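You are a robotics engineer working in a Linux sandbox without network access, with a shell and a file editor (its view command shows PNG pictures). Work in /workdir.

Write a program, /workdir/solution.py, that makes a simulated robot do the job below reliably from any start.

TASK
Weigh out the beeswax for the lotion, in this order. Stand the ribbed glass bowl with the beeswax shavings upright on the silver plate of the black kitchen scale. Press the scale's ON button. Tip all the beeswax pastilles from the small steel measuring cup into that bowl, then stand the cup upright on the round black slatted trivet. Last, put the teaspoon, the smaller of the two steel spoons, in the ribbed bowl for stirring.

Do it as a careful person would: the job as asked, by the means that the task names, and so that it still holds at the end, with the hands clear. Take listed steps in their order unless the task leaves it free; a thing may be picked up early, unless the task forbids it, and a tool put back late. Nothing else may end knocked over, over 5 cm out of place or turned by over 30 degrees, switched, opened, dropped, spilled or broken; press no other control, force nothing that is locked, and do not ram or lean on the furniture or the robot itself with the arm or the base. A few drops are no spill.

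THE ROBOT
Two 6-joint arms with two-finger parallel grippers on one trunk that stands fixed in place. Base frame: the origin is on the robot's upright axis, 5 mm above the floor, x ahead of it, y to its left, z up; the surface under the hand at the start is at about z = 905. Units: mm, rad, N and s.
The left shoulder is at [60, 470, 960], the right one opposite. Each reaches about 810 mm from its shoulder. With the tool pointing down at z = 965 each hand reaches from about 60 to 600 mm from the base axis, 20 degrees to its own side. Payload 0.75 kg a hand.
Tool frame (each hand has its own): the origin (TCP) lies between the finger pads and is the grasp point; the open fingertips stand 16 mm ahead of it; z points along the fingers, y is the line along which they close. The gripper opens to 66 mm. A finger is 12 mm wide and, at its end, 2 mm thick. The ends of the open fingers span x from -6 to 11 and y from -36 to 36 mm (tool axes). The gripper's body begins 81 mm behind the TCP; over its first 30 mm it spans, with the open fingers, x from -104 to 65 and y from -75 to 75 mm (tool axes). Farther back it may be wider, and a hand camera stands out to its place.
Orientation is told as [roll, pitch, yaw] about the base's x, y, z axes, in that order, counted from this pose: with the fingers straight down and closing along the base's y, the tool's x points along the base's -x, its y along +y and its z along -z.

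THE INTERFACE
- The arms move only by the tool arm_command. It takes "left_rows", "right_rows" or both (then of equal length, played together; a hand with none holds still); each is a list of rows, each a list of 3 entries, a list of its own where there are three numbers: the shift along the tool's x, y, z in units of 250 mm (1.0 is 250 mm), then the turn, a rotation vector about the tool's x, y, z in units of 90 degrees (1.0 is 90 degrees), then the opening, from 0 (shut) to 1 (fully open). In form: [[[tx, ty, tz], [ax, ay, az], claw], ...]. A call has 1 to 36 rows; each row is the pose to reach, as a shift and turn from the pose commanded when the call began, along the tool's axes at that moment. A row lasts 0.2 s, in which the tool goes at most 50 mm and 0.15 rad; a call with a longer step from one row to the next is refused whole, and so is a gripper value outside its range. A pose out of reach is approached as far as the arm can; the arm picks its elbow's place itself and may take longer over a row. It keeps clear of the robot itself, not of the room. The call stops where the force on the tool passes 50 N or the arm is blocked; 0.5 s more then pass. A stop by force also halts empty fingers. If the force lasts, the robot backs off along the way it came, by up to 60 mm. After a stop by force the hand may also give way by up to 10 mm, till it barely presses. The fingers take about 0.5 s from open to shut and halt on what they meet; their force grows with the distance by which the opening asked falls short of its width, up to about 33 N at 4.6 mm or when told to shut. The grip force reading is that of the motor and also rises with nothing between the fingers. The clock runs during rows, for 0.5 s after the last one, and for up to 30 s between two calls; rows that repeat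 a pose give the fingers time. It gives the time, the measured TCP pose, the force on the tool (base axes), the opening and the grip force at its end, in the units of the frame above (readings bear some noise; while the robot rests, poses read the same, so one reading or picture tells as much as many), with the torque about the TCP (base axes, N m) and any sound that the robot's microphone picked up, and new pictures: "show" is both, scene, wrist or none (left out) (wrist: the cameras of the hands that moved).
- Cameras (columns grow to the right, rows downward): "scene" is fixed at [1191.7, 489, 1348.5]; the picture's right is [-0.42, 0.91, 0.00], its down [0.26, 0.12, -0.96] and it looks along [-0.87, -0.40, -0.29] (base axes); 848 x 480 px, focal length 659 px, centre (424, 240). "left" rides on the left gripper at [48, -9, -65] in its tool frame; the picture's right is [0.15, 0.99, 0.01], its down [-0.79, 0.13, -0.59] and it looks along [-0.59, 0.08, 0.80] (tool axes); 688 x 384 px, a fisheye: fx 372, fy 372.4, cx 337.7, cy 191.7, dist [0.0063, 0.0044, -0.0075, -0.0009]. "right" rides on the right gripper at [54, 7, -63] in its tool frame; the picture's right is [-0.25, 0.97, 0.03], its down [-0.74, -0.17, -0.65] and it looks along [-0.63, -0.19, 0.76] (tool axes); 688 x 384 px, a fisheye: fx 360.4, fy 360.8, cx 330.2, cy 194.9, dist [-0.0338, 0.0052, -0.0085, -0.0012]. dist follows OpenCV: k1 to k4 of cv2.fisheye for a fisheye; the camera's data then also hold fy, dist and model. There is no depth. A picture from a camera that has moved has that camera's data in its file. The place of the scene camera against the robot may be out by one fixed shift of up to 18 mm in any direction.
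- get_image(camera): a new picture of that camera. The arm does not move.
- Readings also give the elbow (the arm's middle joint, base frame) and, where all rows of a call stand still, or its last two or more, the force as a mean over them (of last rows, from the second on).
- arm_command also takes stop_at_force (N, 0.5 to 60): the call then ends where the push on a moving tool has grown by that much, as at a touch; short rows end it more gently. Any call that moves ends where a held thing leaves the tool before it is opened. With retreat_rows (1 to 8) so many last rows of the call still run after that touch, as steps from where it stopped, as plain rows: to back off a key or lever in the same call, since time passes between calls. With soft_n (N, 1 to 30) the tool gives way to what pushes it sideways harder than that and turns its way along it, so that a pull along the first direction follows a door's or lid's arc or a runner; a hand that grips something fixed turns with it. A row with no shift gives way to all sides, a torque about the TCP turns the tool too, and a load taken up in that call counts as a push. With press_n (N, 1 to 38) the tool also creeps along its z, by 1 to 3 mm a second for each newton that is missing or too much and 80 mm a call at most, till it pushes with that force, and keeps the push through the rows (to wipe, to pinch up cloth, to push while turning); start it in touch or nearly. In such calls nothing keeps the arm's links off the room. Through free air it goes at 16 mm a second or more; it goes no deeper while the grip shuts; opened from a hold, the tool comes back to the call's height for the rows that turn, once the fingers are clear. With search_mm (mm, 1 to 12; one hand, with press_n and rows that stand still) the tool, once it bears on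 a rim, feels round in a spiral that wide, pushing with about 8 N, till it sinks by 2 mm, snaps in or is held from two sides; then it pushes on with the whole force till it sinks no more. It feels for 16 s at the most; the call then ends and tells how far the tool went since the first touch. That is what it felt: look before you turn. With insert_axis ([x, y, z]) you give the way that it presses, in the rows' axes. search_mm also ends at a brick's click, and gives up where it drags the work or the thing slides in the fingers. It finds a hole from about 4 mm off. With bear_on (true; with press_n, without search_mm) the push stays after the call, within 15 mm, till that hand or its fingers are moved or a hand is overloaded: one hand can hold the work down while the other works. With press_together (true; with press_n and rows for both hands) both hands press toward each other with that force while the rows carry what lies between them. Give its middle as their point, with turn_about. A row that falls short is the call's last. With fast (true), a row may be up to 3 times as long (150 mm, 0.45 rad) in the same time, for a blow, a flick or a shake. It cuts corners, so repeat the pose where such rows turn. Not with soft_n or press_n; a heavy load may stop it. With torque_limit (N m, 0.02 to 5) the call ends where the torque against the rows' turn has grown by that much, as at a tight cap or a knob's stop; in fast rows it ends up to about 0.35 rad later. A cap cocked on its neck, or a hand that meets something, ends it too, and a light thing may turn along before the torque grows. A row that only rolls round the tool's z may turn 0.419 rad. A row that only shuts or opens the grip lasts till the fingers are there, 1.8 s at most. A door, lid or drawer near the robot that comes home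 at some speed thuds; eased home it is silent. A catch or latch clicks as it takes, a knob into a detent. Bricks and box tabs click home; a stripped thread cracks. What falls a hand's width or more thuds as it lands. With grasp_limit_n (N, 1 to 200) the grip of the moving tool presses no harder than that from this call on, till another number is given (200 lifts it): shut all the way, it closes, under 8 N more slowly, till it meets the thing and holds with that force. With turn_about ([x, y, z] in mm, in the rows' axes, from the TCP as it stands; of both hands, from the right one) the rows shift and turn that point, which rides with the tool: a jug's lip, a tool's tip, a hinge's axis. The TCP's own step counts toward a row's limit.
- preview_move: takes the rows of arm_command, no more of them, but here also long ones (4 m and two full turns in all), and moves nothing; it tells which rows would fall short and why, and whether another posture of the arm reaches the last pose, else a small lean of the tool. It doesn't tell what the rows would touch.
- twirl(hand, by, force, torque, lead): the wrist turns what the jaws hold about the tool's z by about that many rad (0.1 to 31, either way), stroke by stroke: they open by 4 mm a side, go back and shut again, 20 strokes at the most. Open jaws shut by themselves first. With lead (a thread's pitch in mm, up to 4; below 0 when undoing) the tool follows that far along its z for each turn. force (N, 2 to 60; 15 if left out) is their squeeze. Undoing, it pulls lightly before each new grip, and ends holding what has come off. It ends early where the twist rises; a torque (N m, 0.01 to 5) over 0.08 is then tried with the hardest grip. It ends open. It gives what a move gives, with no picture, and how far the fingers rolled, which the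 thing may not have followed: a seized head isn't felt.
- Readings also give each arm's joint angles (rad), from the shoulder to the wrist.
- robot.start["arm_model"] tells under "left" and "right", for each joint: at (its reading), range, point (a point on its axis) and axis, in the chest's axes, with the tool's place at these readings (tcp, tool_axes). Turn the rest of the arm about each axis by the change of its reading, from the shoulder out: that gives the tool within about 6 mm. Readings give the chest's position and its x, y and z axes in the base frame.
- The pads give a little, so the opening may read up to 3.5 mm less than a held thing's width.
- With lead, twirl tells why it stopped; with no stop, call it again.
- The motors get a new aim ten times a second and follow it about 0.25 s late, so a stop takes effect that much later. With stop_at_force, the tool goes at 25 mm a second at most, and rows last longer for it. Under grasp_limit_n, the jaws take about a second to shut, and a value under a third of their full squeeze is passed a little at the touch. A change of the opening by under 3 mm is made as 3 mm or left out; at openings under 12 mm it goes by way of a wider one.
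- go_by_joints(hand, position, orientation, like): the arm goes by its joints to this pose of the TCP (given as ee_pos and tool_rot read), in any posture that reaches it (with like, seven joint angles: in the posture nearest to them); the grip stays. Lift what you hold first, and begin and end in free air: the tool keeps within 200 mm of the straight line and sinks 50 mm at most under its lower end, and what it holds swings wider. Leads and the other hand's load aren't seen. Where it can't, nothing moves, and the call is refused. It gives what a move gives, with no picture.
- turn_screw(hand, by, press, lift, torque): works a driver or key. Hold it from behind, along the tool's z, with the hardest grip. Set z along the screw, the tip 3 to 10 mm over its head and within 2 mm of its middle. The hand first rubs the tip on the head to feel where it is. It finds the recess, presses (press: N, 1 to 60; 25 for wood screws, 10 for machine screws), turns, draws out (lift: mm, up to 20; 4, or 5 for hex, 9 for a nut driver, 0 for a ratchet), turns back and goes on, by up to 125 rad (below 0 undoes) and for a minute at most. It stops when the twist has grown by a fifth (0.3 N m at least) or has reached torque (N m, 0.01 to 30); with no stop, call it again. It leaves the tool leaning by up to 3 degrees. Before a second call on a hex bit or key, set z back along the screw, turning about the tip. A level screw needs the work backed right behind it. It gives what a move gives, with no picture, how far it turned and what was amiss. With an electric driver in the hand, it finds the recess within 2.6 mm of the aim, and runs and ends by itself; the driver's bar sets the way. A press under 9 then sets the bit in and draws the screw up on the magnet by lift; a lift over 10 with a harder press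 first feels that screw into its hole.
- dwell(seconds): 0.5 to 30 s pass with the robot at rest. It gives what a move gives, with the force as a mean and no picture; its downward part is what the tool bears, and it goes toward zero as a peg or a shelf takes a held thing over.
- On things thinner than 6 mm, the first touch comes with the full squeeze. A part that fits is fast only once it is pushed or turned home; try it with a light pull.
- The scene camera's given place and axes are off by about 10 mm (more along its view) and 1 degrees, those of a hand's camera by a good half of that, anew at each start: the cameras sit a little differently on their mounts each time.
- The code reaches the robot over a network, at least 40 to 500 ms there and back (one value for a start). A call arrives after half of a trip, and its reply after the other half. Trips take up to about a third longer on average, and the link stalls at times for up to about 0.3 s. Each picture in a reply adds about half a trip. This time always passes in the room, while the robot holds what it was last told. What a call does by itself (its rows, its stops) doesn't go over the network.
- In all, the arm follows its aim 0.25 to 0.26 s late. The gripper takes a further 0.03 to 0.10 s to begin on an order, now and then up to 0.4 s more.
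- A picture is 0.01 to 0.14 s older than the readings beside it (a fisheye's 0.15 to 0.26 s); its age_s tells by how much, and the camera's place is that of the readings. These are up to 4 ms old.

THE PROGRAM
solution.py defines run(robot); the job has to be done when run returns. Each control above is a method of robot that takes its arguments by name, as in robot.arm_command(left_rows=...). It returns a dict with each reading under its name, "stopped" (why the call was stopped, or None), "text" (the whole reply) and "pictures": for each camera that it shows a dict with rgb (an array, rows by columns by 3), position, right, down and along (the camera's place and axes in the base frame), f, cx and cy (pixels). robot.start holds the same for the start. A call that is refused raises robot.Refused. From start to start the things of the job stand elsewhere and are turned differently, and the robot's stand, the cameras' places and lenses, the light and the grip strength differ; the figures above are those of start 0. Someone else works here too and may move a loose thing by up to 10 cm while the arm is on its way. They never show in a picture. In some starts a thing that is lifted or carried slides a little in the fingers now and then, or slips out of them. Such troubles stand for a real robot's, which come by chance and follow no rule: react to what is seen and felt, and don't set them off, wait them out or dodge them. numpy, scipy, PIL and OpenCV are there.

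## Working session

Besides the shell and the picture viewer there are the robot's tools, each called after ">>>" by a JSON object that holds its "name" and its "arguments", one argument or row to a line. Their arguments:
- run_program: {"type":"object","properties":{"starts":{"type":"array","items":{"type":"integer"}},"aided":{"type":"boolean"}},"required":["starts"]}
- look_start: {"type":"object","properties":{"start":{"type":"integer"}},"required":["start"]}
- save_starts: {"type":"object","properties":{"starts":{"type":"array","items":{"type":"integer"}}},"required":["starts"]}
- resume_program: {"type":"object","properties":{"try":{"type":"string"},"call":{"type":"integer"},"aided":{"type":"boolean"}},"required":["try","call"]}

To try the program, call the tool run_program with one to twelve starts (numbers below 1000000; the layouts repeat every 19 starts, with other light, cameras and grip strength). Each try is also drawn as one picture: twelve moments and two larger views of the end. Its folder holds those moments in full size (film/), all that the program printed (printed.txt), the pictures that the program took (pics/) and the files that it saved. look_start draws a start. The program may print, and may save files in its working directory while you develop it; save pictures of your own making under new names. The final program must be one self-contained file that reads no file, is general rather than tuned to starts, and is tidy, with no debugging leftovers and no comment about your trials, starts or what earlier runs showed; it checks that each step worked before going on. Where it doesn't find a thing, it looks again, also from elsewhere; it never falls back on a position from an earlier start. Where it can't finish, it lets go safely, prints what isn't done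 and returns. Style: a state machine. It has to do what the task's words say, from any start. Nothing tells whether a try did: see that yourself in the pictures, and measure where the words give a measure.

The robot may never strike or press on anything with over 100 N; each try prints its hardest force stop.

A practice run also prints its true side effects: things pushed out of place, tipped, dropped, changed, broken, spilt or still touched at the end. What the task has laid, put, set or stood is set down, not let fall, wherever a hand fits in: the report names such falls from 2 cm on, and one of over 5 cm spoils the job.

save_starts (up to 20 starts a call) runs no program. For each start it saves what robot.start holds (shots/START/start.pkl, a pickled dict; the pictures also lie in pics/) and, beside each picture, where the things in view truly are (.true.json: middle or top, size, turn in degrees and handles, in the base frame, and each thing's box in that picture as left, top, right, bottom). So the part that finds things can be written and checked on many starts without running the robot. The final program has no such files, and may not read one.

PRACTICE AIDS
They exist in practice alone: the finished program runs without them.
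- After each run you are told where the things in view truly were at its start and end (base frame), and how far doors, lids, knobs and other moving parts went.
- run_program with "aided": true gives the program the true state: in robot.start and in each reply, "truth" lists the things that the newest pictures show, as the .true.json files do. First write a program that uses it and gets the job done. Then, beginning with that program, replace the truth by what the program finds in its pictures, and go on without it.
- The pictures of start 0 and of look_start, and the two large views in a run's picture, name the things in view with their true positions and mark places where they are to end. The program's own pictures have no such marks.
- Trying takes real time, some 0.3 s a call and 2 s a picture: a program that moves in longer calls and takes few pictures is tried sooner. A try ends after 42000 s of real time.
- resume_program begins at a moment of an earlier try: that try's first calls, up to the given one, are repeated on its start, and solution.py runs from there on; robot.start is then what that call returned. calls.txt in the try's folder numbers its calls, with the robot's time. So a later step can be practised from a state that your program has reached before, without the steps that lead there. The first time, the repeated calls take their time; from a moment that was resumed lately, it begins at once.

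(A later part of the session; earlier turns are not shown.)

```bash
cd /workdir && cp dev/final_v2.py solution.py; for s in 4013 2016; do echo == $s; sed -n '/SWITCH_ON -> TAKE_CUP/,$p' runs/033_start$s/log.txt | grep -v "  see " | cut -c1-330; done; echo; grep -h pourway runs/0[23]*/log.txt | awk '{$1="";print}' | sort | uniq -c | sort -rn | head -40
```

```text
== 4013
135 SWITCH_ON -> TAKE_CUP t=None cpu=85
   MOVED 136 coconut oil lump [436.0, -116.0, 931.0] [411.0, -80.0, 933.0]
   MOVED 136 coconut oil lump [411.0, -80.0, 933.0] [446.0, -100.0, 932.0]
   MOVED 136 coconut oil lump [446.0, -100.0, 932.0] [409.0, -112.0, 931.0]
   MOVED 136 coconut oil lump [409.0, -112.0, 931.0] [436.0, -116.0, 931.0]
   MOVED 137 coconut oil lump [436.0, -116.0, 931.0] [411.0, -80.0, 933.0]
   MOVED 137 coconut oil lump [411.0, -80.0, 933.0] [446.0, -100.0, 932.0]
   MOVED 137 coconut oil lump [446.0, -100.0, 932.0] [409.0, -112.0, 931.0]
   MOVED 137 coconut oil lump [409.0, -112.0, 931.0] [436.0, -116.0, 931.0]
   MOVED 138 coconut oil lump [436.0, -116.0, 931.0] [411.0, -80.0, 933.0]
   MOVED 138 coconut oil lump [411.0, -80.0, 933.0] [446.0, -100.0, 932.0]
   MOVED 138 coconut oil lump [446.0, -100.0, 932.0] [409.0, -112.0, 931.0]
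   MOVED 138 coconut oil lump [409.0, -112.0, 931.0] [436.0, -116.0, 931.0]
   MOVED 139 coconut oil lump [436.0, -116.0, 931.0] [411.0, -80.0, 933.0]
   MOVED 139 coconut oil lump [411.0, -80.0, 933.0] [446.0, -100.0, 932.0]
   MOVED 139 coconut oil lump [446.0, -100.0, 932.0] [409.0, -112.0, 931.0]
   MOVED 139 coconut oil lump [409.0, -112.0, 931.0] [436.0, -116.0, 931.0]
146   grasp cup left slant 40 cost 1.9 clutter 69
154   is_under cup True 0.49 [-1.  3.  3.]
   MOVED 160 measuring cup [665.0, 236.0, 947.0] [662.0, 238.0, 966.0]
162   held cup gap 6.2 (701 240 930|-168 t11) turned [-7. -8.  4.] 
162 TAKE_CUP -> POUR t=None cpu=92
   MOVED 163 measuring cup [662.0, 238.0, 967.0] [608.0, 258.0, 1081.0]
   MOVED 164 measuring cup [608.0, 258.0, 1081.0] [604.0, 258.0, 1090.0]
   MOVED 165 measuring cup [604.0, 258.0, 1090.0] [315.0, 470.0, 1080.0]
   MOVED 166 measuring cup [315.0, 470.0, 1080.0] [314.0, 470.0, 1070.0]
168   held cup gap 6.1 (345 434 1039|143 t3) turned [ -7. -11.   7.] 
169   has_moved ('bowl',) False
170   pourway tip -118 lee 0 (was 0) lean 0 c0.1
   MOVED 170 measuring cup [314.0, 470.0, 1070.0] [374.0, 370.0, 1121.0]
   MOVED 171 measuring cup [374.0, 370.0, 1121.0] [374.0, 361.0, 1120.0]
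173   full tilt (404 402 1104|-154 t125) first (403 397 1098|-159 t113) [{'name': 'measuring cup', 'centre': [374.0, 361.0, 1120.0], 'size': [165.0, 78.0, 52.0], 'yaw': -164.0, 'tilt': 106, 'foot_top_z': [1028.0, 1212.0], 'handles': [[341.0, 328.0, 1149.0]]}]
176   full tilt (404 402 1104|-154 t125) first (403 397 1098|-160 t113) [{'name': 'measuring cup', 'centre': [374.0, 360.0, 1120.0], 'size': [165.0, 78.0, 52.0], 'yaw': -164.0, 'tilt': 106, 'foot_top_z': [1028.0, 1212.0], 'handles': [[341.0, 328.0, 1149.0]]}]
   MOVED 177 measuring cup [374.0, 360.0, 1120.0] [314.0, 473.0, 1070.0]
177 POUR -> STAND_CUP t=411.0 cpu=94
179   held cup gap 5.9 (349 432 1041|143 t0) turned [ -8. -11.  10.] 
   MOVED 180 measuring cup [315.0, 473.0, 1070.0] [316.0, 473.0, 1079.0]
   MOVED 181 measuring cup [316.0, 473.0, 1079.0] [424.0, 209.0, 1084.0]
   MOVED 181 coconut oil lump [436.0, -116.0, 931.0] [411.0, -80.0, 933.0]
   MOVED 181 coconut oil lump [411.0, -80.0, 933.0] [446.0, -100.0, 932.0]
   MOVED 181 coconut oil lump [446.0, -100.0, 932.0] [409.0, -112.0, 931.0]
   MOVED 181 coconut oil lump [409.0, -112.0, 931.0] [436.0, -116.0, 931.0]
   MOVED 182 measuring cup [424.0, 209.0, 1084.0] [425.0, 210.0, 987.0]
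   MOVED 182 coconut oil lump [436.0, -116.0, 931.0] [411.0, -80.0, 933.0]
   MOVED 182 coconut oil lump [411.0, -80.0, 933.0] [446.0, -100.0, 932.0]
   MOVED 182 coconut oil lump [446.0, -100.0, 932.0] [409.0, -112.0, 931.0]
   MOVED 182 coconut oil lump [409.0, -112.0, 931.0] [436.0, -116.0, 931.0]
   MOVED 182 shea butter lump [584.0, -136.0, 935.0] [566.0, -119.0, 930.0]
   MOVED 183 coconut oil lump [436.0, -116.0, 931.0] [411.0, -80.0, 933.0]
   MOVED 183 coconut oil lump [411.0, -80.0, 933.0] [446.0, -100.0, 932.0]
   MOVED 183 coconut oil lump [446.0, -100.0, 932.0] [409.0, -112.0, 931.0]
   MOVED 183 coconut oil lump [409.0, -112.0, 931.0] [436.0, -116.0, 931.0]
   MOVED 184 coconut oil lump [436.0, -116.0, 931.0] [411.0, -80.0, 933.0]
   MOVED 184 coconut oil lump [411.0, -80.0, 933.0] [446.0, -100.0, 932.0]
   MOVED 184 coconut oil lump [446.0, -100.0, 932.0] [409.0, -112.0, 931.0]
   MOVED 184 coconut oil lump [409.0, -112.0, 931.0] [436.0, -116.0, 931.0]
184   held cup gap 5.9 (425 151 953|113 t5) turned [-10. -10.  16.] 
   MOVED 185 coconut oil lump [436.0, -116.0, 931.0] [411.0, -80.0, 933.0]
   MOVED 185 coconut oil lump [411.0, -80.0, 933.0] [446.0, -100.0, 932.0]
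   MOVED 185 coconut oil lump [446.0, -100.0, 932.0] [409.0, -112.0, 931.0]
   MOVED 185 coconut oil lump [409.0, -112.0, 931.0] [436.0, -116.0, 931.0]
185   has_moved ('trivet',) False
   MOVED 186 measuring cup [425.0, 210.0, 987.0] [432.0, 216.0, 982.0]
   MOVED 186 coconut oil lump [436.0, -116.0, 931.0] [411.0, -80.0, 933.0]
   MOVED 186 coconut oil lump [411.0, -80.0, 933.0] [446.0, -100.0, 932.0]
   MOVED 186 coconut oil lump [446.0, -100.0, 932.0] [409.0, -112.0, 931.0]
   MOVED 186 coconut oil lump [409.0, -112.0, 931.0] [436.0, -116.0, 931.0]
   MOVED 187 measuring cup [432.0, 216.0, 982.0] [432.0, 217.0, 976.0]
   MOVED 187 coconut oil lump [436.0, -116.0, 931.0] [411.0, -80.0, 933.0]
   MOVED 187 coconut oil lump [411.0, -80.0, 933.0] [446.0, -100.0, 932.0]
   MOVED 187 coconut oil lump [446.0, -100.0, 932.0] [409.0, -112.0, 931.0]
   MOVED 187 coconut oil lump [409.0, -112.0, 931.0] [436.0, -116.0, 931.0]
   MOVED 188 coconut oil lump [436.0, -116.0, 931.0] [411.0, -80.0, 933.0]
   MOVED 188 coconut oil lump [411.0, -80.0, 933.0] [446.0, -100.0, 932.0]
   MOVED 188 coconut oil lump [446.0, -100.0, 932.0] [409.0, -112.0, 931.0]
   MOVED 188 coconut oil lump [409.0, -112.0, 931.0] [436.0, -116.0, 931.0]
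   MOVED 189 measuring cup [432.0, 217.0, 975.0] [431.0, 217.0, 971.0]
   MOVED 189 coconut oil lump [436.0, -116.0, 931.0] [411.0, -80.0, 933.0]
   MOVED 189 coconut oil lump [411.0, -80.0, 933.0] [446.0, -100.0, 932.0]
   MOVED 189 coconut oil lump [446.0, -100.0, 932.0] [409.0, -112.0, 931.0]
   MOVED 189 coconut oil lump [409.0, -112.0, 931.0] [436.0, -116.0, 931.0]
   MOVED 190 coconut oil lump [436.0, -116.0, 931.0] [411.0, -80.0, 933.0]
   MOVED 190 coconut oil lump [411.0, -80.0, 933.0] [446.0, -100.0, 932.0]
   MOVED 190 coconut oil lump [446.0, -100.0, 932.0] [409.0, -112.0, 931.0]
   MOVED 190 coconut oil lump [409.0, -112.0, 931.0] [436.0, -116.0, 931.0]
   MOVED 191 measuring cup [432.0, 217.0, 969.0] [431.0, 217.0, 965.0]
   MOVED 191 coconut oil lump [436.0, -116.0, 931.0] [411.0, -80.0, 933.0]
   MOVED 191 coconut oil lump [411.0, -80.0, 933.0] [446.0, -100.0, 932.0]
   MOVED 191 coconut oil lump [446.0, -100.0, 932.0] [409.0, -112.0, 931.0]
   MOVED 191 coconut oil lump [409.0, -112.0, 931.0] [436.0, -116.0, 931.0]
192   release cup seen (428 159 931|109 t5) first (427 167 941|93 t8)
   MOVED 192 coconut oil lump [436.0, -116.0, 931.0] [411.0, -80.0, 933.0]
   MOVED 192 coconut oil lump [411.0, -80.0, 933.0] [446.0, -100.0, 932.0]
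   MOVED 192 coconut oil lump [446.0, -100.0, 932.0] [409.0, -112.0, 931.0]
   MOVED 192 coconut oil lump [409.0, -112.0, 931.0] [436.0, -116.0, 931.0]
   MOVED 193 measuring cup [431.0, 217.0, 963.0] [427.0, 211.0, 963.0]
   MOVED 193 coconut oil lump [436.0, -116.0, 931.0] [411.0, -80.0, 933.0]
   MOVED 193 coconut oil lump [411.0, -80.0, 933.0] [446.0, -100.0, 932.0]
   MOVED 193 coconut oil lump [446.0, -100.0, 932.0] [409.0, -112.0, 931.0]
   MOVED 193 coconut oil lump [409.0, -112.0, 931.0] [436.0, -116.0, 931.0]
   MOVED 194 coconut oil lump [436.0, -116.0, 931.0] [411.0, -80.0, 933.0]
   MOVED 194 coconut oil lump [411.0, -80.0, 933.0] [446.0, -100.0, 932.0]
   MOVED 194 coconut oil lump [446.0, -100.0, 932.0] [409.0, -112.0, 931.0]
   MOVED 194 coconut oil lump [409.0, -112.0, 931.0] [436.0, -116.0, 931.0]
194 STAND_CUP -> CHECK_CUP t=442.1 cpu=98
   MOVED 195 coconut oil lump [436.0, -116.0, 931.0] [411.0, -80.0, 933.0]
   MOVED 195 coconut oil lump [411.0, -80.0, 933.0] [446.0, -100.0, 932.0]
   MOVED 195 coconut oil lump [446.0, -100.0, 932.0] [409.0, -112.0, 931.0]
   MOVED 196 coconut oil lump [409.0, -112.0, 931.0] [411.0, -80.0, 933.0]
   MOVED 196 coconut oil lump [411.0, -80.0, 933.0] [446.0, -100.0, 932.0]
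   MOVED 196 coconut oil lump [446.0, -100.0, 932.0] [409.0, -112.0, 931.0]
   MOVED 197 coconut oil lump [409.0, -112.0, 931.0] [411.0, -80.0, 933.0]
   MOVED 197 coconut oil lump [411.0, -80.0, 933.0] [446.0, -100.0, 932.0]
   MOVED 197 coconut oil lump [446.0, -100.0, 932.0] [409.0, -112.0, 931.0]
197   offset [ 7.  6. -0.]
   MOVED 198 coconut oil lump [409.0, -112.0, 931.0] [411.0, -80.0, 933.0]
   MOVED 198 coconut oil lump [411.0, -80.0, 933.0] [446.0, -100.0, 932.0]
   MOVED 199 coconut oil lump [446.0, -100.0, 932.0] [411.0, -80.0, 933.0]
   MOVED 199 coconut oil lump [411.0, -80.0, 933.0] [446.0, -100.0, 932.0]
   MOVED 200 coconut oil lump [446.0, -100.0, 932.0] [411.0, -80.0, 933.0]
   MOVED 200 coconut oil lump [411.0, -80.0, 933.0] [446.0, -100.0, 932.0]
200   cup_is_empty () False
200 CHECK_CUP -> TAKE_CUP t=None cpu=101
   MOVED 201 coconut oil lump [446.0, -100.0, 932.0] [411.0, -80.0, 933.0]
   MOVED 201 coconut oil lump [411.0, -80.0, 933.0] [446.0, -100.0, 932.0]
   MOVED 201 coconut oil lump [446.0, -100.0, 932.0] [409.0, -112.0, 931.0]
   MOVED 201 coconut oil lump [409.0, -112.0, 931.0] [436.0, -116.0, 931.0]
   MOVED 202 coconut oil lump [436.0, -116.0, 931.0] [411.0, -80.0, 933.0]
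   MOVED 202 coconut oil lump [411.0, -80.0, 933.0] [446.0, -100.0, 932.0]
   MOVED 202 coconut oil lump [446.0, -100.0, 932.0] [409.0, -112.0, 931.0]
   MOVED 202 coconut oil lump [409.0, -112.0, 931.0] [436.0, -116.0, 931.0]
   MOVED 203 coconut oil lump [436.0, -116.0, 931.0] [411.0, -80.0, 933.0]
   MOVED 203 coconut oil lump [411.0, -80.0, 933.0] [446.0, -100.0, 932.0]
   MOVED 203 coconut oil lump [446.0, -100.0, 932.0] [409.0, -112.0, 931.0]
   MOVED 203 coconut oil lump [409.0, -112.0, 931.0] [436.0, -116.0, 931.0]
   MOVED 204 coconut oil lump [436.0, -116.0, 931.0] [411.0, -80.0, 933.0]
   MOVED 204 coconut oil lump [411.0, -80.0, 933.0] [446.0, -100.0, 932.0]
   MOVED 204 coconut oil lump [446.0, -100.0, 932.0] [409.0, -112.0, 931.0]
   MOVED 204 coconut oil lump [409.0, -112.0, 931.0] [436.0, -116.0, 931.0]
   MOVED 205 coconut oil lump [436.0, -116.0, 931.0] [411.0, -80.0, 933.0]
   MOVED 205 coconut oil lump [411.0, -80.0, 933.0] [446.0, -100.0, 932.0]
   MOVED 206 coconut oil lump [446.0, -100.0, 932.0] [411.0, -80.0, 933.0]
   MOVED 206 coconut oil lump [411.0, -80.0, 933.0] [446.0, -100.0, 932.0]
   MOVED 207 coconut oil lump [446.0, -100.0, 932.0] [411.0, -80.0, 933.0]
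   MOVED 207 coconut oil lump [411.0, -80.0, 933.0] [446.0, -100.0, 932.0]
211   grasp cup left slant 20 cost 0.0 clutter 155
   MOVED 212 coconut oil lump [446.0, -100.0, 932.0] [411.0, -80.0, 933.0]
   MOVED 212 coconut oil lump [411.0, -80.0, 933.0] [446.0, -100.0, 932.0]
   MOVED 213 coconut oil lump [446.0, -100.0, 932.0] [411.0, -80.0, 933.0]
   MOVED 213 coconut oil lump [411.0, -80.0, 933.0] [446.0, -100.0, 932.0]
   MOVED 214 coconut oil lump [446.0, -100.0, 932.0] [411.0, -80.0, 933.0]
   MOVED 214 coconut oil lump [411.0, -80.0, 933.0] [446.0, -100.0, 932.0]
   MOVED 215 coconut oil lump [446.0, -100.0, 932.0] [411.0, -80.0, 933.0]
   MOVED 215 coconut oil lump [411.0, -80.0, 933.0] [446.0, -100.0, 932.0]
   MOVED 216 coconut oil lump [446.0, -100.0, 932.0] [411.0, -80.0, 933.0]
   MOVED 216 coconut oil lump [411.0, -80.0, 933.0] [446.0, -100.0, 932.0]
   MOVED 216 coconut oil lump [446.0, -100.0, 932.0] [409.0, -112.0, 931.0]
   MOVED 217 coconut oil lump [409.0, -112.0, 931.0] [411.0, -80.0, 933.0]
   MOVED 217 coconut oil lump [411.0, -80.0, 933.0] [446.0, -100.0, 932.0]
   MOVED 217 coconut oil lump [446.0, -100.0, 932.0] [409.0, -112.0, 931.0]
   MOVED 218 coconut oil lump [409.0, -112.0, 931.0] [411.0, -80.0, 933.0]
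   MOVED 218 coconut oil lump [411.0, -80.0, 933.0] [446.0, -100.0, 932.0]
   MOVED 218 coconut oil lump [446.0, -100.0, 932.0] [409.0, -112.0, 931.0]
   MOVED 219 coconut oil lump [409.0, -112.0, 931.0] [411.0, -80.0, 933.0]
   MOVED 219 coconut oil lump [411.0, -80.0, 933.0] [446.0, -100.0, 932.0]
   MOVED 219 coconut oil lump [446.0, -100.0, 932.0] [409.0, -112.0, 931.0]
   MOVED 219 coconut oil lump [409.0, -112.0, 931.0] [436.0, -116.0, 931.0]
   MOVED 220 coconut oil lump [436.0, -116.0, 931.0] [411.0, -80.0, 933.0]
   MOVED 220 coconut oil lump [411.0, -80.0, 933.0] [446.0, -100.0, 932.0]
   MOVED 220 coconut oil lump [446.0, -100.0, 932.0] [409.0, -112.0, 931.0]
   MOVED 220 coconut oil lump [409.0, -112.0, 931.0] [436.0, -116.0, 931.0]
   MOVED 221 coconut oil lump [436.0, -116.0, 931.0] [411.0, -80.0, 933.0]
   MOVED 221 coconut oil lump [411.0, -80.0, 933.0] [446.0, -100.0, 932.0]
   MOVED 221 coconut oil lump [446.0, -100.0, 932.0] [409.0, -112.0, 931.0]
   MOVED 221 coconut oil lump [409.0, -112.0, 931.0] [436.0, -116.0, 931.0]
   MOVED 222 coconut oil lump [436.0, -116.0, 931.0] [411.0, -80.0, 933.0]
   MOVED 222 coconut oil lump [411.0, -80.0, 933.0] [446.0, -100.0, 932.0]
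   MOVED 222 coconut oil lump [446.0, -100.0, 932.0] [409.0, -112.0, 931.0]
   MOVED 222 coconut oil lump [409.0, -112.0, 931.0] [436.0, -116.0, 931.0]
   MOVED 223 coconut oil lump [436.0, -116.0, 931.0] [411.0, -80.0, 933.0]
   MOVED 223 coconut oil lump [411.0, -80.0, 933.0] [446.0, -100.0, 932.0]
   MOVED 223 coconut oil lump [446.0, -100.0, 932.0] [409.0, -112.0, 931.0]
   MOVED 223 coconut oil lump [409.0, -112.0, 931.0] [436.0, -116.0, 931.0]
   MOVED 224 coconut oil lump [436.0, -116.0, 931.0] [411.0, -80.0, 933.0]
   MOVED 224 coconut oil lump [411.0, -80.0, 933.0] [446.0, -100.0, 932.0]
   MOVED 224 coconut oil lump [446.0, -100.0, 932.0] [409.0, -112.0, 931.0]
   MOVED 224 coconut oil lump [409.0, -112.0, 931.0] [436.0, -116.0, 931.0]
224   is_under cup True 0.55 [ 2. -1.  1.]
   MOVED 225 coconut oil lump [436.0, -116.0, 931.0] [411.0, -80.0, 933.0]
   MOVED 225 coconut oil lump [411.0, -80.0, 933.0] [446.0, -100.0, 932.0]
   MOVED 225 coconut oil lump [446.0, -100.0, 932.0] [409.0, -112.0, 931.0]
   MOVED 225 coconut oil lump [409.0, -112.0, 931.0] [436.0, -116.0, 931.0]
   MOVED 226 coconut oil lump [436.0, -116.0, 931.0] [411.0, -80.0, 933.0]
   MOVED 226 coconut oil lump [411.0, -80.0, 933.0] [446.0, -100.0, 932.0]
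   MOVED 226 coconut oil lump [446.0, -100.0, 932.0] [409.0, -112.0, 931.0]
   MOVED 226 coconut oil lump [409.0, -112.0, 931.0] [436.0, -116.0, 931.0]
   MOVED 227 coconut oil lump [436.0, -116.0, 931.0] [411.0, -80.0, 933.0]
   MOVED 227 coconut oil lump [411.0, -80.0, 933.0] [446.0, -100.0, 932.0]
   MOVED 227 coconut oil lump [446.0, -100.0, 932.0] [409.0, -112.0, 931.0]
   MOVED 227 coconut oil lump [409.0, -112.0, 931.0] [436.0, -116.0, 931.0]
   MOVED 228 coconut oil lump [436.0, -116.0, 931.0] [411.0, -80.0, 933.0]
   MOVED 228 coconut oil lump [411.0, -80.0, 933.0] [446.0, -100.0, 932.0]
   MOVED 228 coconut oil lump [446.0, -100.0, 932.0] [409.0, -112.0, 931.0]
   MOVED 228 coconut oil lump [409.0, -112.0, 931.0] [436.0, -116.0, 931.0]
   MOVED 229 coconut oil lump [436.0, -116.0, 931.0] [411.0, -80.0, 933.0]
   MOVED 229 coconut oil lump [411.0, -80.0, 933.0] [446.0, -100.0, 932.0]
   MOVED 229 coconut oil lump [446.0, -100.0, 932.0] [409.0, -112.0, 931.0]
   MOVED 229 coconut oil lump [409.0, -112.0, 931.0] [436.0, -116.0, 931.0]
   MOVED 230 measuring cup [429.0, 207.0, 964.0] [423.0, 210.0, 982.0]
   MOVED 230 coconut oil lump [436.0, -116.0, 931.0] [411.0, -80.0, 933.0]
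   MOVED 230 coconut oil lump [411.0, -80.0, 933.0] [446.0, -100.0, 932.0]
   MOVED 230 coconut oil lump [446.0, -100.0, 932.0] [409.0, -112.0, 931.0]
   MOVED 230 coconut oil lump [409.0, -112.0, 931.0] [436.0, -116.0, 931.0]
   MOVED 231 coconut oil lump [436.0, -116.0, 931.0] [411.0, -80.0, 933.0]
   MOVED 231 coconut oil lump [411.0, -80.0, 933.0] [446.0, -100.0, 932.0]
   MOVED 231 coconut oil lump [446.0, -100.0, 932.0] [409.0, -112.0, 931.0]
   MOVED 231 coconut oil lump [409.0, -112.0, 931.0] [436.0, -116.0, 931.0]
   MOVED 232 coconut oil lump [436.0, -116.0, 931.0] [411.0, -80.0, 933.0]
   MOVED 232 coconut oil lump [411.0, -80.0, 933.0] [446.0, -100.0, 932.0]
   MOVED 232 coconut oil lump [446.0, -100.0, 932.0] [409.0, -112.0, 931.0]
   MOVED 232 coconut oil lump [409.0, -112.0, 931.0] [436.0, -116.0, 931.0]
232   held cup gap 3.5 (432 168 956|109 t2) turned [1. 1. 3.] 
232 TAKE_CUP -> POUR t=None cpu=119
233   NEAR line/_fo/follow held-bowl 2 (8,77)
   MOVED 233 measuring cup [423.0, 210.0, 983.0] [422.0, 210.0, 1080.0]
   MOVED 233 coconut oil lump [436.0, -116.0, 931.0] [411.0, -80.0, 933.0]
   MOVED 233 coconut oil lump [411.0, -80.0, 933.0] [446.0, -100.0, 932.0]
   MOVED 233 coconut oil lump [446.0, -100.0, 932.0] [409.0, -112.0, 931.0]
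   MOVED 234 measuring cup [422.0, 210.0, 1080.0] [377.0, 447.0, 1078.0]
237   held cup gap 3.5 (360 407 1048|65 t0) turned [ 1. -0.  1.] 
238   has_moved ('bowl',) False
239   pourway tip -102 lee 24 (was 24) lean 0 c2.1
   MOVED 239 measuring cup [377.0, 448.0, 1078.0] [388.0, 350.0, 1137.0]
   MOVED 240 measuring cup [388.0, 350.0, 1137.0] [383.0, 340.0, 1134.0]
242   full tilt (410 375 1115|-132 t125) first (410 374 1117|-130 t125) [{'name': 'measuring cup', 'centre': [383.0, 340.0, 1134.0], 'size': [165.0, 78.0, 52.0], 'yaw': -135.0, 'tilt': 125, 'foot_top_z': [1048.0, 1221.0], 'handles': [[353.0, 303.0, 1160.0]]}]
245   full tilt (410 376 1117|-132 t125) first (409 375 1119|-130 t125) [{'name': 'measuring cup', 'centre': [382.0, 342.0, 1135.0], 'size': [165.0, 78.0, 52.0], 'yaw': -135.0, 'tilt': 125, 'foot_top_z': [1049.0, 1222.0], 'handles': [[352.0, 304.0, 1161.0]]}]
   MOVED 246 measuring cup [382.0, 342.0, 1135.0] [376.0, 449.0, 1081.0]
246 POUR -> STAND_CUP t=556.0 cpu=122
248   held cup gap 3.5 (360 409 1053|63 t0) turned [ 1. -1. -3.] 
   MOVED 251 measuring cup [376.0, 449.0, 1082.0] [387.0, 189.0, 1081.0]
   MOVED 251 coconut oil lump [409.0, -112.0, 931.0] [411.0, -80.0, 933.0]
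   MOVED 251 coconut oil lump [411.0, -80.0, 933.0] [446.0, -100.0, 932.0]
   MOVED 251 coconut oil lump [446.0, -100.0, 932.0] [409.0, -112.0, 931.0]
   MOVED 251 coconut oil lump [409.0, -112.0, 931.0] [436.0, -116.0, 931.0]
   MOVED 252 measuring cup [387.0, 189.0, 1081.0] [438.0, 202.0, 977.0]
   MOVED 252 coconut oil lump [436.0, -116.0, 931.0] [411.0, -80.0, 933.0]
   MOVED 252 coconut oil lump [411.0, -80.0, 933.0] [446.0, -100.0, 932.0]
   MOVED 252 coconut oil lump [446.0, -100.0, 932.0] [409.0, -112.0, 931.0]
   MOVED 252 coconut oil lump [409.0, -112.0, 931.0] [436.0, -116.0, 931.0]
   MOVED 253 coconut oil lump [436.0, -116.0, 931.0] [411.0, -80.0, 933.0]
   MOVED 253 coconut oil lump [411.0, -80.0, 933.0] [446.0, -100.0, 932.0]
   MOVED 253 coconut oil lump [446.0, -100.0, 932.0] [409.0, -112.0, 931.0]
   MOVED 253 coconut oil lump [409.0, -112.0, 931.0] [436.0, -116.0, 931.0]
   MOVED 254 coconut oil lump [436.0, -116.0, 931.0] [411.0, -80.0, 933.0]
   MOVED 254 coconut oil lump [411.0, -80.0, 933.0] [446.0, -100.0, 932.0]
   MOVED 254 coconut oil lump [446.0, -100.0, 932.0] [409.0, -112.0, 931.0]
   MOVED 254 coconut oil lump [409.0, -112.0, 931.0] [436.0, -116.0, 931.0]
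254   held cup gap 3.5 (426 157 949|80 t1) turned [1. 1. 5.] 
   MOVED 255 coconut oil lump [436.0, -116.0, 931.0] [411.0, -80.0, 933.0]
   MOVED 255 coconut oil lump [411.0, -80.0, 933.0] [446.0, -100.0, 932.0]
   MOVED 255 coconut oil lump [446.0, -100.0, 932.0] [409.0, -112.0, 931.0]
   MOVED 255 coconut oil lump [409.0, -112.0, 931.0] [436.0, -116.0, 931.0]
255   has_moved ('trivet',) False
   MOVED 256 measuring cup [438.0, 202.0, 977.0] [445.0, 203.0, 973.0]
   MOVED 256 coconut oil lump [436.0, -116.0, 931.0] [411.0, -80.0, 933.0]
   MOVED 256 coconut oil lump [411.0, -80.0, 933.0] [446.0, -100.0, 932.0]
   MOVED 256 coconut oil lump [446.0, -100.0, 932.0] [409.0, -112.0, 931.0]
   MOVED 256 coconut oil lump [409.0, -112.0, 931.0] [436.0, -116.0, 931.0]
   MOVED 257 measuring cup [445.0, 203.0, 973.0] [444.0, 203.0, 968.0]
   MOVED 257 coconut oil lump [436.0, -116.0, 931.0] [411.0, -80.0, 933.0]
   MOVED 257 coconut oil lump [411.0, -80.0, 933.0] [446.0, -100.0, 932.0]
   MOVED 257 coconut oil lump [446.0, -100.0, 932.0] [409.0, -112.0, 931.0]
   MOVED 257 coconut oil lump [409.0, -112.0, 931.0] [436.0, -116.0, 931.0]
   MOVED 258 coconut oil lump [436.0, -116.0, 931.0] [411.0, -80.0, 933.0]
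   MOVED 258 coconut oil lump [411.0, -80.0, 933.0] [446.0, -100.0, 932.0]
   MOVED 258 coconut oil lump [446.0, -100.0, 932.0] [409.0, -112.0, 931.0]
   MOVED 258 coconut oil lump [409.0, -112.0, 931.0] [436.0, -116.0, 931.0]
   MOVED 259 coconut oil lump [436.0, -116.0, 931.0] [411.0, -80.0, 933.0]
   MOVED 259 coconut oil lump [411.0, -80.0, 933.0] [446.0, -100.0, 932.0]
   MOVED 259 coconut oil lump [446.0, -100.0, 932.0] [409.0, -112.0, 931.0]
   MOVED 259 coconut oil lump [409.0, -112.0, 931.0] [436.0, -116.0, 931.0]
   MOVED 260 coconut oil lump [436.0, -116.0, 931.0] [411.0, -80.0, 933.0]
   MOVED 260 coconut oil lump [411.0, -80.0, 933.0] [446.0, -100.0, 932.0]
   MOVED 260 coconut oil lump [446.0, -100.0, 932.0] [409.0, -112.0, 931.0]
   MOVED 260 coconut oil lump [409.0, -112.0, 931.0] [436.0, -116.0, 931.0]
261   release cup seen (429 158 935|75 t0) first (431 161 934|70 t0)
   MOVED 261 coconut oil lump [436.0, -116.0, 931.0] [411.0, -80.0, 933.0]
   MOVED 261 coconut oil lump [411.0, -80.0, 933.0] [446.0, -100.0, 932.0]
   MOVED 261 coconut oil lump [446.0, -100.0, 932.0] [409.0, -112.0, 931.0]
   MOVED 261 coconut oil lump [409.0, -112.0, 931.0] [436.0, -116.0, 931.0]
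   MOVED 262 coconut oil lump [436.0, -116.0, 931.0] [411.0, -80.0, 933.0]
   MOVED 262 coconut oil lump [411.0, -80.0, 933.0] [446.0, -100.0, 932.0]
   MOVED 262 coconut oil lump [446.0, -100.0, 932.0] [409.0, -112.0, 931.0]
   MOVED 262 coconut oil lump [409.0, -112.0, 931.0] [436.0, -116.0, 931.0]
   MOVED 263 coconut oil lump [436.0, -116.0, 931.0] [411.0, -80.0, 933.0]
   MOVED 263 coconut oil lump [411.0, -80.0, 933.0] [446.0, -100.0, 932.0]
   MOVED 263 coconut oil lump [446.0, -100.0, 932.0] [409.0, -112.0, 931.0]
   MOVED 263 coconut oil lump [409.0, -112.0, 931.0] [436.0, -116.0, 931.0]
263 STAND_CUP -> CHECK_CUP t=587.4 cpu=124
   MOVED 264 coconut oil lump [436.0, -116.0, 931.0] [411.0, -80.0, 933.0]
   MOVED 264 coconut oil lump [411.0, -80.0, 933.0] [446.0, -100.0, 932.0]
   MOVED 264 coconut oil lump [446.0, -100.0, 932.0] [409.0, -112.0, 931.0]
   MOVED 265 coconut oil lump [409.0, -112.0, 931.0] [411.0, -80.0, 933.0]
   MOVED 265 coconut oil lump [411.0, -80.0, 933.0] [446.0, -100.0, 932.0]
   MOVED 265 coconut oil lump [446.0, -100.0, 932.0] [409.0, -112.0, 931.0]
   MOVED 266 coconut oil lump [409.0, -112.0, 931.0] [411.0, -80.0, 933.0]
   MOVED 266 coconut oil lump [411.0, -80.0, 933.0] [446.0, -100.0, 932.0]
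   MOVED 266 coconut oil lump [446.0, -100.0, 932.0] [409.0, -112.0, 931.0]
266   offset [-0. -0.  0.]
   MOVED 267 coconut oil lump [409.0, -112.0, 931.0] [411.0, -80.0, 933.0]
   MOVED 267 coconut oil lump [411.0, -80.0, 933.0] [446.0, -100.0, 932.0]
   MOVED 268 coconut oil lump [446.0, -100.0, 932.0] [411.0, -80.0, 933.0]
   MOVED 268 coconut oil lump [411.0, -80.0, 933.0] [446.0, -100.0, 932.0]
   MOVED 269 coconut oil lump [446.0, -100.0, 932.0] [411.0, -80.0, 933.0]
   MOVED 269 coconut oil lump [411.0, -80.0, 933.0] [446.0, -100.0, 932.0]
269   cup_is_empty () True
269 CHECK_CUP -> TAKE_TEASPOON t=None cpu=128
The job is done.
cpu 128
== 2016
179 SWITCH_ON -> TAKE_CUP t=None cpu=100
186   grasp cup left slant 55 cost 1.3 clutter 56
197   is_under cup True 0.50 [-1. -1. -1.]
   MOVED 201 measuring cup [689.0, 161.0, 946.0] [682.0, 161.0, 949.0]
   MOVED 202 measuring cup [682.0, 161.0, 949.0] [679.0, 164.0, 949.0]
   MOVED 203 measuring cup [679.0, 164.0, 949.0] [675.0, 165.0, 955.0]
205   held cup gap 5.9 (685 121 932|85 t5) turned [0. 5. 0.] 
   MOVED 207 measuring cup [675.0, 165.0, 955.0] [675.0, 165.0, 964.0]
   MOVED 208 measuring cup [675.0, 165.0, 964.0] [601.0, 181.0, 961.0]
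   MOVED 209 measuring cup [601.0, 181.0, 961.0] [600.0, 179.0, 957.0]
211   held cup gap 5.6 (610 136 930|85 t1) turned [1. 5. 0.] 
   MOVED 212 measuring cup [600.0, 179.0, 957.0] [601.0, 180.0, 952.0]
   MOVED 216 measuring cup [605.0, 182.0, 955.0] [602.0, 183.0, 947.0]
219   release cup seen (614 138 920|85 t0) first (617 140 923|85 t5)
   MOVED 220 measuring cup [605.0, 182.0, 948.0] [608.0, 184.0, 946.0]
228   grasp cup left slant 35 cost 0.3 clutter 93
239   is_under cup True 0.52 [-0. -0. -1.]
   MOVED 245 measuring cup [604.0, 186.0, 949.0] [599.0, 189.0, 971.0]
247   held cup gap 5.3 (611 148 943|98 t3) turned [-4. -0.  5.] 
247 TAKE_CUP -> POUR t=None cpu=140
   MOVED 248 measuring cup [599.0, 189.0, 971.0] [549.0, 218.0, 1073.0]
   MOVED 249 measuring cup [549.0, 218.0, 1073.0] [550.0, 217.0, 1085.0]
   MOVED 250 measuring cup [550.0, 217.0, 1085.0] [315.0, 320.0, 1079.0]
253   held cup gap 5.3 (359 307 1051|167 t1) turned [-2. -0.  9.] 
254   has_moved ('bowl',) False
255   pourway tip 119 lee 20 (was 24) lean 0 c1.8
   MOVED 255 measuring cup [314.0, 321.0, 1080.0] [389.0, 330.0, 1103.0]
   MOVED 256 measuring cup [389.0, 330.0, 1103.0] [392.0, 335.0, 1102.0]
258   full tilt (422 293 1116|141 t125) first (422 290 1116|147 t127) [{'name': 'measuring cup', 'centre': [392.0, 335.0, 1102.0], 'size': [165.0, 78.0, 52.0], 'yaw': 146.0, 'tilt': 122, 'foot_top_z': [1046.0, 1158.0], 'handles': [[363.0, 380.0, 1095.0]]}]
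261   full tilt (422 293 1116|141 t125) first (422 290 1116|147 t127) [{'name': 'measuring cup', 'centre': [392.0, 335.0, 1102.0], 'size': [165.0, 78.0, 52.0], 'yaw': 146.0, 'tilt': 122, 'foot_top_z': [1047.0, 1158.0], 'handles': [[362.0, 380.0, 1095.0]]}]
   MOVED 262 measuring cup [392.0, 335.0, 1102.0] [314.0, 320.0, 1082.0]
262 POUR -> STAND_CUP t=614.4 cpu=142
264   held cup gap 5.3 (359 304 1053|167 t0) turned [-2. -0. 12.] 
   MOVED 266 measuring cup [315.0, 321.0, 1082.0] [384.0, 123.0, 1080.0]
   MOVED 267 measuring cup [384.0, 123.0, 1080.0] [399.0, 105.0, 979.0]
269   held cup gap 5.3 (429 71 952|139 t0) turned [-3. -1. 14.] 
270   has_moved ('trivet',) False
   MOVED 271 measuring cup [399.0, 105.0, 979.0] [398.0, 106.0, 967.0]
278   release cup seen (431 70 937|137 t0) first (433 69 935|122 t2)
280 STAND_CUP -> CHECK_CUP t=644.9 cpu=145
283   offset [ 2. -2. -0.]
286   cup_is_empty () True
286 CHECK_CUP -> TAKE_TEASPOON t=None cpu=149
The job is done.
cpu 149

      1  pourway tip 99 lee 16 (was 12) c0.9
      1  pourway tip 98 lee 28 (was 24) c3.5
      1  pourway tip 97 lee 20 (was 24) c1.3
      1  pourway tip 87 lee 16 (was 12) lean 0 c2.0
      1  pourway tip 82 lee 20 (was 24) c2.2
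      1  pourway tip 167 lee 0 (was 36) lean 8 c1001.8
      1  pourway tip 165 lee 40 (was 36) c5.9
      1  pourway tip 165 lee 16 (was 36) c3008.2
      1  pourway tip 164 lee 0 (was 36) c3011.5
      1  pourway tip 163 lee 36 (was 36) c4.6
      1  pourway tip 150 lee 28 (was 36) c4.0
      1  pourway tip 150 lee 28 (was 36) c2.9
      1  pourway tip 148 lee 36 (was 36) lean 8 c5.9
      1  pourway tip 148 lee 36 (was 24) lean 0 c4.7
      1  pourway tip 147 lee 32 (was 24) lean 8 c5.3
      1  pourway tip 144 lee 16 (was 12) c1.0
      1  pourway tip 135 lee 28 (was 24) lean 8 c3.5
      1  pourway tip 132 lee 28 (was 24) c3.5
      1  pourway tip 131 lee 32 (was 36) c4.2
      1  pourway tip 130 lee 24 (was 24) lean 8 c2.7
      1  pourway tip 129 lee 28 (was 24) lean 0 c2.8
      1  pourway tip 119 lee 20 (was 24) lean 0 c1.8
      1  pourway tip 118 lee 4 (was 12) c1.0
      1  pourway tip 117 lee 24 (was 24) c2.4
      1  pourway tip 117 lee 20 (was 24) lean 0 c1.6
      1  pourway tip 116 lee 20 (was 24) lean 0 c1.6
      1  pourway tip 115 lee 20 (was 24) c2.0
      1  pourway tip 114 lee 24 (was 24) c3.8
      1  pourway tip 113 lee 28 (was 24) lean 0 c2.7
      1  pourway tip 101 lee 28 (was 24) c3.6
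      1  pourway tip 101 lee 24 (was 36) c3.0
      1  pourway tip -99 lee 28 (was 24) c2.8
      1  pourway tip -98 lee 28 (was 24) c2.7
      1  pourway tip -98 lee 24 (was 24) c1.8
      1  pourway tip -96 lee 24 (was 24) c1.9
      1  pourway tip -178 lee 40 (was 36) c6.5
      1  pourway tip -166 lee 40 (was 36) c6.1
      1  pourway tip -150 lee 8 (was 12) lean 0 c1.5
      1  pourway tip -149 lee 36 (was 36) c4.6
      1  pourway tip -148 lee 40 (was 36) lean 16 c7.6
```

```bash
cd /workdir && sed -n 777,932p solution.py; ls -d runs/*/log.pkl | wc -l; grep -l "MOVED" runs/*/log.txt | wc -l; grep -l grip_on dev/*.py
```

```text
class Mark:
    """Points on a thing that show one cue; those of an edge have its directions too."""

    cue: int
    weight: float
    points: np.ndarray
    tangents: np.ndarray = field(default_factory=lambda: X)


def oval(weight, middle, radii, count=48):
    """The edge of a level oval, with as many points for each direction."""
    stretch, angles = np.r_[np.ones(2) * radii, 0], around(count)
    return Mark(EDGE, weight, middle + stretch * unit(stretch * heading(angles)), heading(angles + np.pi / 2))


def strip(weight, stations, count=14):
    """Both edges of a strip along x; a station is x, half the width and the height."""
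    x = np.linspace(stations[0][0], stations[-1][0], count)
    points = np.stack([np.interp(x, np.transpose(stations)[0], part) for part in np.transpose(stations)], 1)
    points = np.array([points, points * [1, -1, 1]])
    return Mark(EDGE, weight, np.vstack(points), np.vstack(np.gradient(points, axis=1)))


def spoon_look(size):
    handle = strip(0.7, size * SPOON_HANDLE)
    return [oval(1.0, size * SPOON_DISH, size * np.array([22.2, 14.5]), 24), handle,
            Mark(SHINY, 0.8, size * (SPOON_DISH + ring(10, 0, 10) * [1.5, 1, 1])),
            Mark(SHINY, 0.4, handle.points[::2] * [1, 0, 1]),
            Mark(PLAIN, 0.4, size * (SPOON_DISH + ring(24, 0, 12) * [1.35, 1, 1])),
            *[Mark(PLAIN, 0.3, size * np.transpose(grid(np.arange(-65, 20, 14), [y], [7]))) for y in (-11, 11)]]


CUP_LOOK = [oval(2.0, CUP.height * Z, CUP.rim), strip(1.0, [(46, 7.6, 51), (80, 7.8, 51), (116, 10, 50.5)])]
LOOKS = {
    "bowl": [oval(2.0, 87.7 * Z, 69.7, 72), Mark(YELLOW, 0.7, ring(16, 25, 8)),
             Mark(EDGE, 0.3, ring(60, 50, 36), ring(0.35, 1, 36))],
    "plain bowl": [oval(1.0, 67 * Z, 61.5, 72)],
    "cup": CUP_LOOK,
    "full cup": CUP_LOOK + [Mark(YELLOW, 0.6, ring(20, CUP.height, 12))],
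    "scale": [oval(1.0, 0 * Z, PLATE_RADIUS), oval(1.0, SCALE_MIDDLE * X - 4 * Z, SCALE_RADIUS - 0.5),
              oval(0.2, ON_BUTTON, 8.5, 12), oval(0.2, ON_BUTTON * [1, -1, 1], 8.5, 12),
              Mark(EDGE, 0.5, DISPLAY + np.transpose(grid([-12, 12], np.arange(-24, 25, 6), [0])), Y),
              Mark(DARK, 0.3, ring(82, -3, 24) + SCALE_MIDDLE * X)],
    "trivet": [oval(1.0, 0 * Z, TRIVET_RADIUS - 1), oval(0.5, 0 * Z, 81.5),
               Mark(EDGE, 1.0, np.vstack([ring(30, 0, 12), ring(58, 0, 24)])),
               Mark(DARK, 0.7, np.vstack([ring(40, 0, 12), ring(80, 0, 24)]))],
    "teaspoon": spoon_look(1.0)}
HANDLE_LOOK = [*[strip(1.0, part, 5) for part in (SPOON_HANDLE[:2], SPOON_HANDLE[1:3], SPOON_HANDLE[2:])],
               Mark(SHINY, 1.0, strip(1.0, SPOON_HANDLE).points * [1, 0, 1])]
# What a thing might be mistaken for, and where that would lie in the thing's axes.
RIVALS = {"full cup": ([oval(1.0, 53 * Z, 33)], np.eye(4)),  # a jar's lid
          "bowl": (LOOKS["plain bowl"], np.eye(4)),
          "teaspoon": (spoon_look(BIG_SPOON), shift((1 - BIG_SPOON) * SPOON_DISH * X))}
STANDING = np.array([5, 5, 0.6, 0, 0, 0.07])  # how far off a standing thing's rough pose may be


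def close_look(name, pose, view):
    """What shows of a thing at the fingers; of the cup, the near rim, the far rim and the wall's outlines."""
    if name != "cup":
        return {"bowl": LOOKS["bowl"], "teaspoon": HANDLE_LOOK}[name]
    eye = place_of(inverse(pose) @ view.pose)
    half = np.arccos(min(CUP.wall / norm(eye * LEVEL), 0.9))
    near, far = (bearing(eye) + np.linspace(*span, 24) for span in ((-half, half), (half, 2 * np.pi - half)))
    up = np.linspace(0.1, 0.85, 10)[:, None]
    walls = [(CUP.foot + up * (CUP.wall - CUP.foot)) * heading(side) + up * CUP.height * Z for side in far[[0, -1]]]
    return [*[Mark(EDGE, weight, 37.5 * heading(arc) + 50.7 * Z, heading(arc + np.pi / 2))
              for weight, arc in ((1.5, near), (1.0, far))],
            Mark(EDGE, 1.0, np.vstack(walls), Z), Mark(SMOOTH, 0.5, ring(10, CUP.height, 8))]


def blend(look, scores):
    """The geometric mean of the marks' scores, so that none can be missing."""
    logs = sum(mark.weight * np.log(np.maximum(score, -0.05) + 0.1) for mark, score in zip(look, scores))
    return np.exp(logs / sum(mark.weight for mark in look)) - 0.1


def overlay(views, middle, reach, cell):
    """The cues of all views in one plan, layer by layer."""
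    total, seen = 0, 0.15
    for view in views:
        plan = Plan(view, middle, reach, cell)
        trust = (plan.clear * view.trust(plan.points))[..., None]
        tones = view.cues(plan.pixels)[..., DARK:CLEAR]
        total, seen = total + trust * np.dstack([edge_field(plan.gray), tones]), seen + trust
    return np.moveaxis(blur((total / seen).astype(np.float32), 0.7), 2, 0)


def search(views, look, middle, reach, yaws, count):
    """The likeliest poses of a thing that stands at the middle's height."""
    cell, margin = 2.5, 56
    heights = [round(mark.points[:, 2].mean()) for mark in look]
    plans = {height: np.pad(overlay(views, middle + height * Z, reach, cell), [(0,), (margin,), (margin,)])
             for height in set(heights)}
    rows, columns = np.subtract(plans[heights[0]].shape[1:], 2 * margin)

    def fit(mark, plan, yaw):
        cells = np.rint(carry(turn("z", yaw), mark.points) / cell).astype(int) + margin
        twice = 2 * (bearing(mark.tangents) + yaw) * np.ones(len(cells))
        total = 0
        for (column, row, _), angle in zip(cells, twice.astype(np.float32)):
            part = plan[mark.cue:, row:row + rows, column:column + columns]
            total = total + (part[0] * np.cos(angle) + part[1] * np.sin(angle) if mark.cue == EDGE else part[0])
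        return total / len(cells)

    best, best_yaw, poses = -1, 0, []
    for yaw in yaws:
        scores = blend(look, [fit(mark, plans[height], yaw) for mark, height in zip(look, heights)])
        best, best_yaw = np.maximum(scores, best), np.where(scores > best, yaw, best_yaw)
    for _ in range(count):
        row, column = np.unravel_index(best.argmax(), best.shape)
        place = middle + cell * np.array([column - columns // 2, row - rows // 2, 0])
        poses.append(shift(place) @ turn("z", best_yaw[row, column]))
        cv2.circle(best, (int(column), int(row)), 14, -1, -1)
    return poses


def likeness(views, look, poses, sigma=SHARP):
    """How well the views agree with a thing at each of these poses, at most 1."""
    scores = []
    for mark in look:
        points, ahead = carry(poses, mark.points), carry(poses, mark.points + unit(mark.tangents))
        total, seen = 0.015, 0.15
        for view in views:
            pixels = view.pixels(points)
            cues = view.cues(pixels, sigma)
            shown = cues[..., mark.cue]
            if mark.cue == EDGE:
                twice = 2 * bearing(view.pixels(ahead) - pixels)
                shown = shown * np.cos(twice) + cues[..., EDGE + 1] * np.sin(twice)
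            trust = view.trust(place_of(poses[0]))
            total, seen = total + trust * shown.mean(1), seen + trust * cues[..., CLEAR].mean(1)
        scores.append(total / seen)
    return blend(look, scores) * np.ones(len(poses))


def refine(views, look, pose, spread, pivot=np.zeros(3)):
    """The pose nearby that agrees best with the views, and its likeness.

    The spread tells how far the pose may be off: in shifts and in turns about
    the pivot, all in the thing's axes.
    """
    def moved(steps):
        steps = steps * spread
        return pose @ twist(pivot + steps[:, :3], steps[:, 3:]) @ shift(-pivot)

    views = [view for view in views if any(view.sees(carry(pose, mark.points)).any() for mark in look)]
    random, best = np.random.default_rng(0), np.zeros((1, 6))
    coarse = 8 if any(norm(view.eye - place_of(pose)) < 160 for view in views) else 4
    for sigma, size in zip(np.minimum(BLURS, coarse).repeat(4), 1.2 * 0.72 ** np.arange(16)):
        first, second, third = best[random.integers(len(best), size=(3, 160))]
        steps = np.vstack([best, first + 0.6 * (second - third) + size * random.normal(size=(160, 6))])
        steps *= spread > 0
        scores = likeness(views, look, moved(steps), sigma) - 0.005 * (steps ** 2).sum(1)
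        best = steps[np.argsort(-scores)[:20]]
    return moved(best)[0], likeness(views, look, moved(best))[0]

99
10
dev/aid_eyes.py
dev/dry.py
dev/final_v1.py
dev/final_v2.py
dev/r23.py
dev/r5.py
dev/r6.py
dev/spy.py
```

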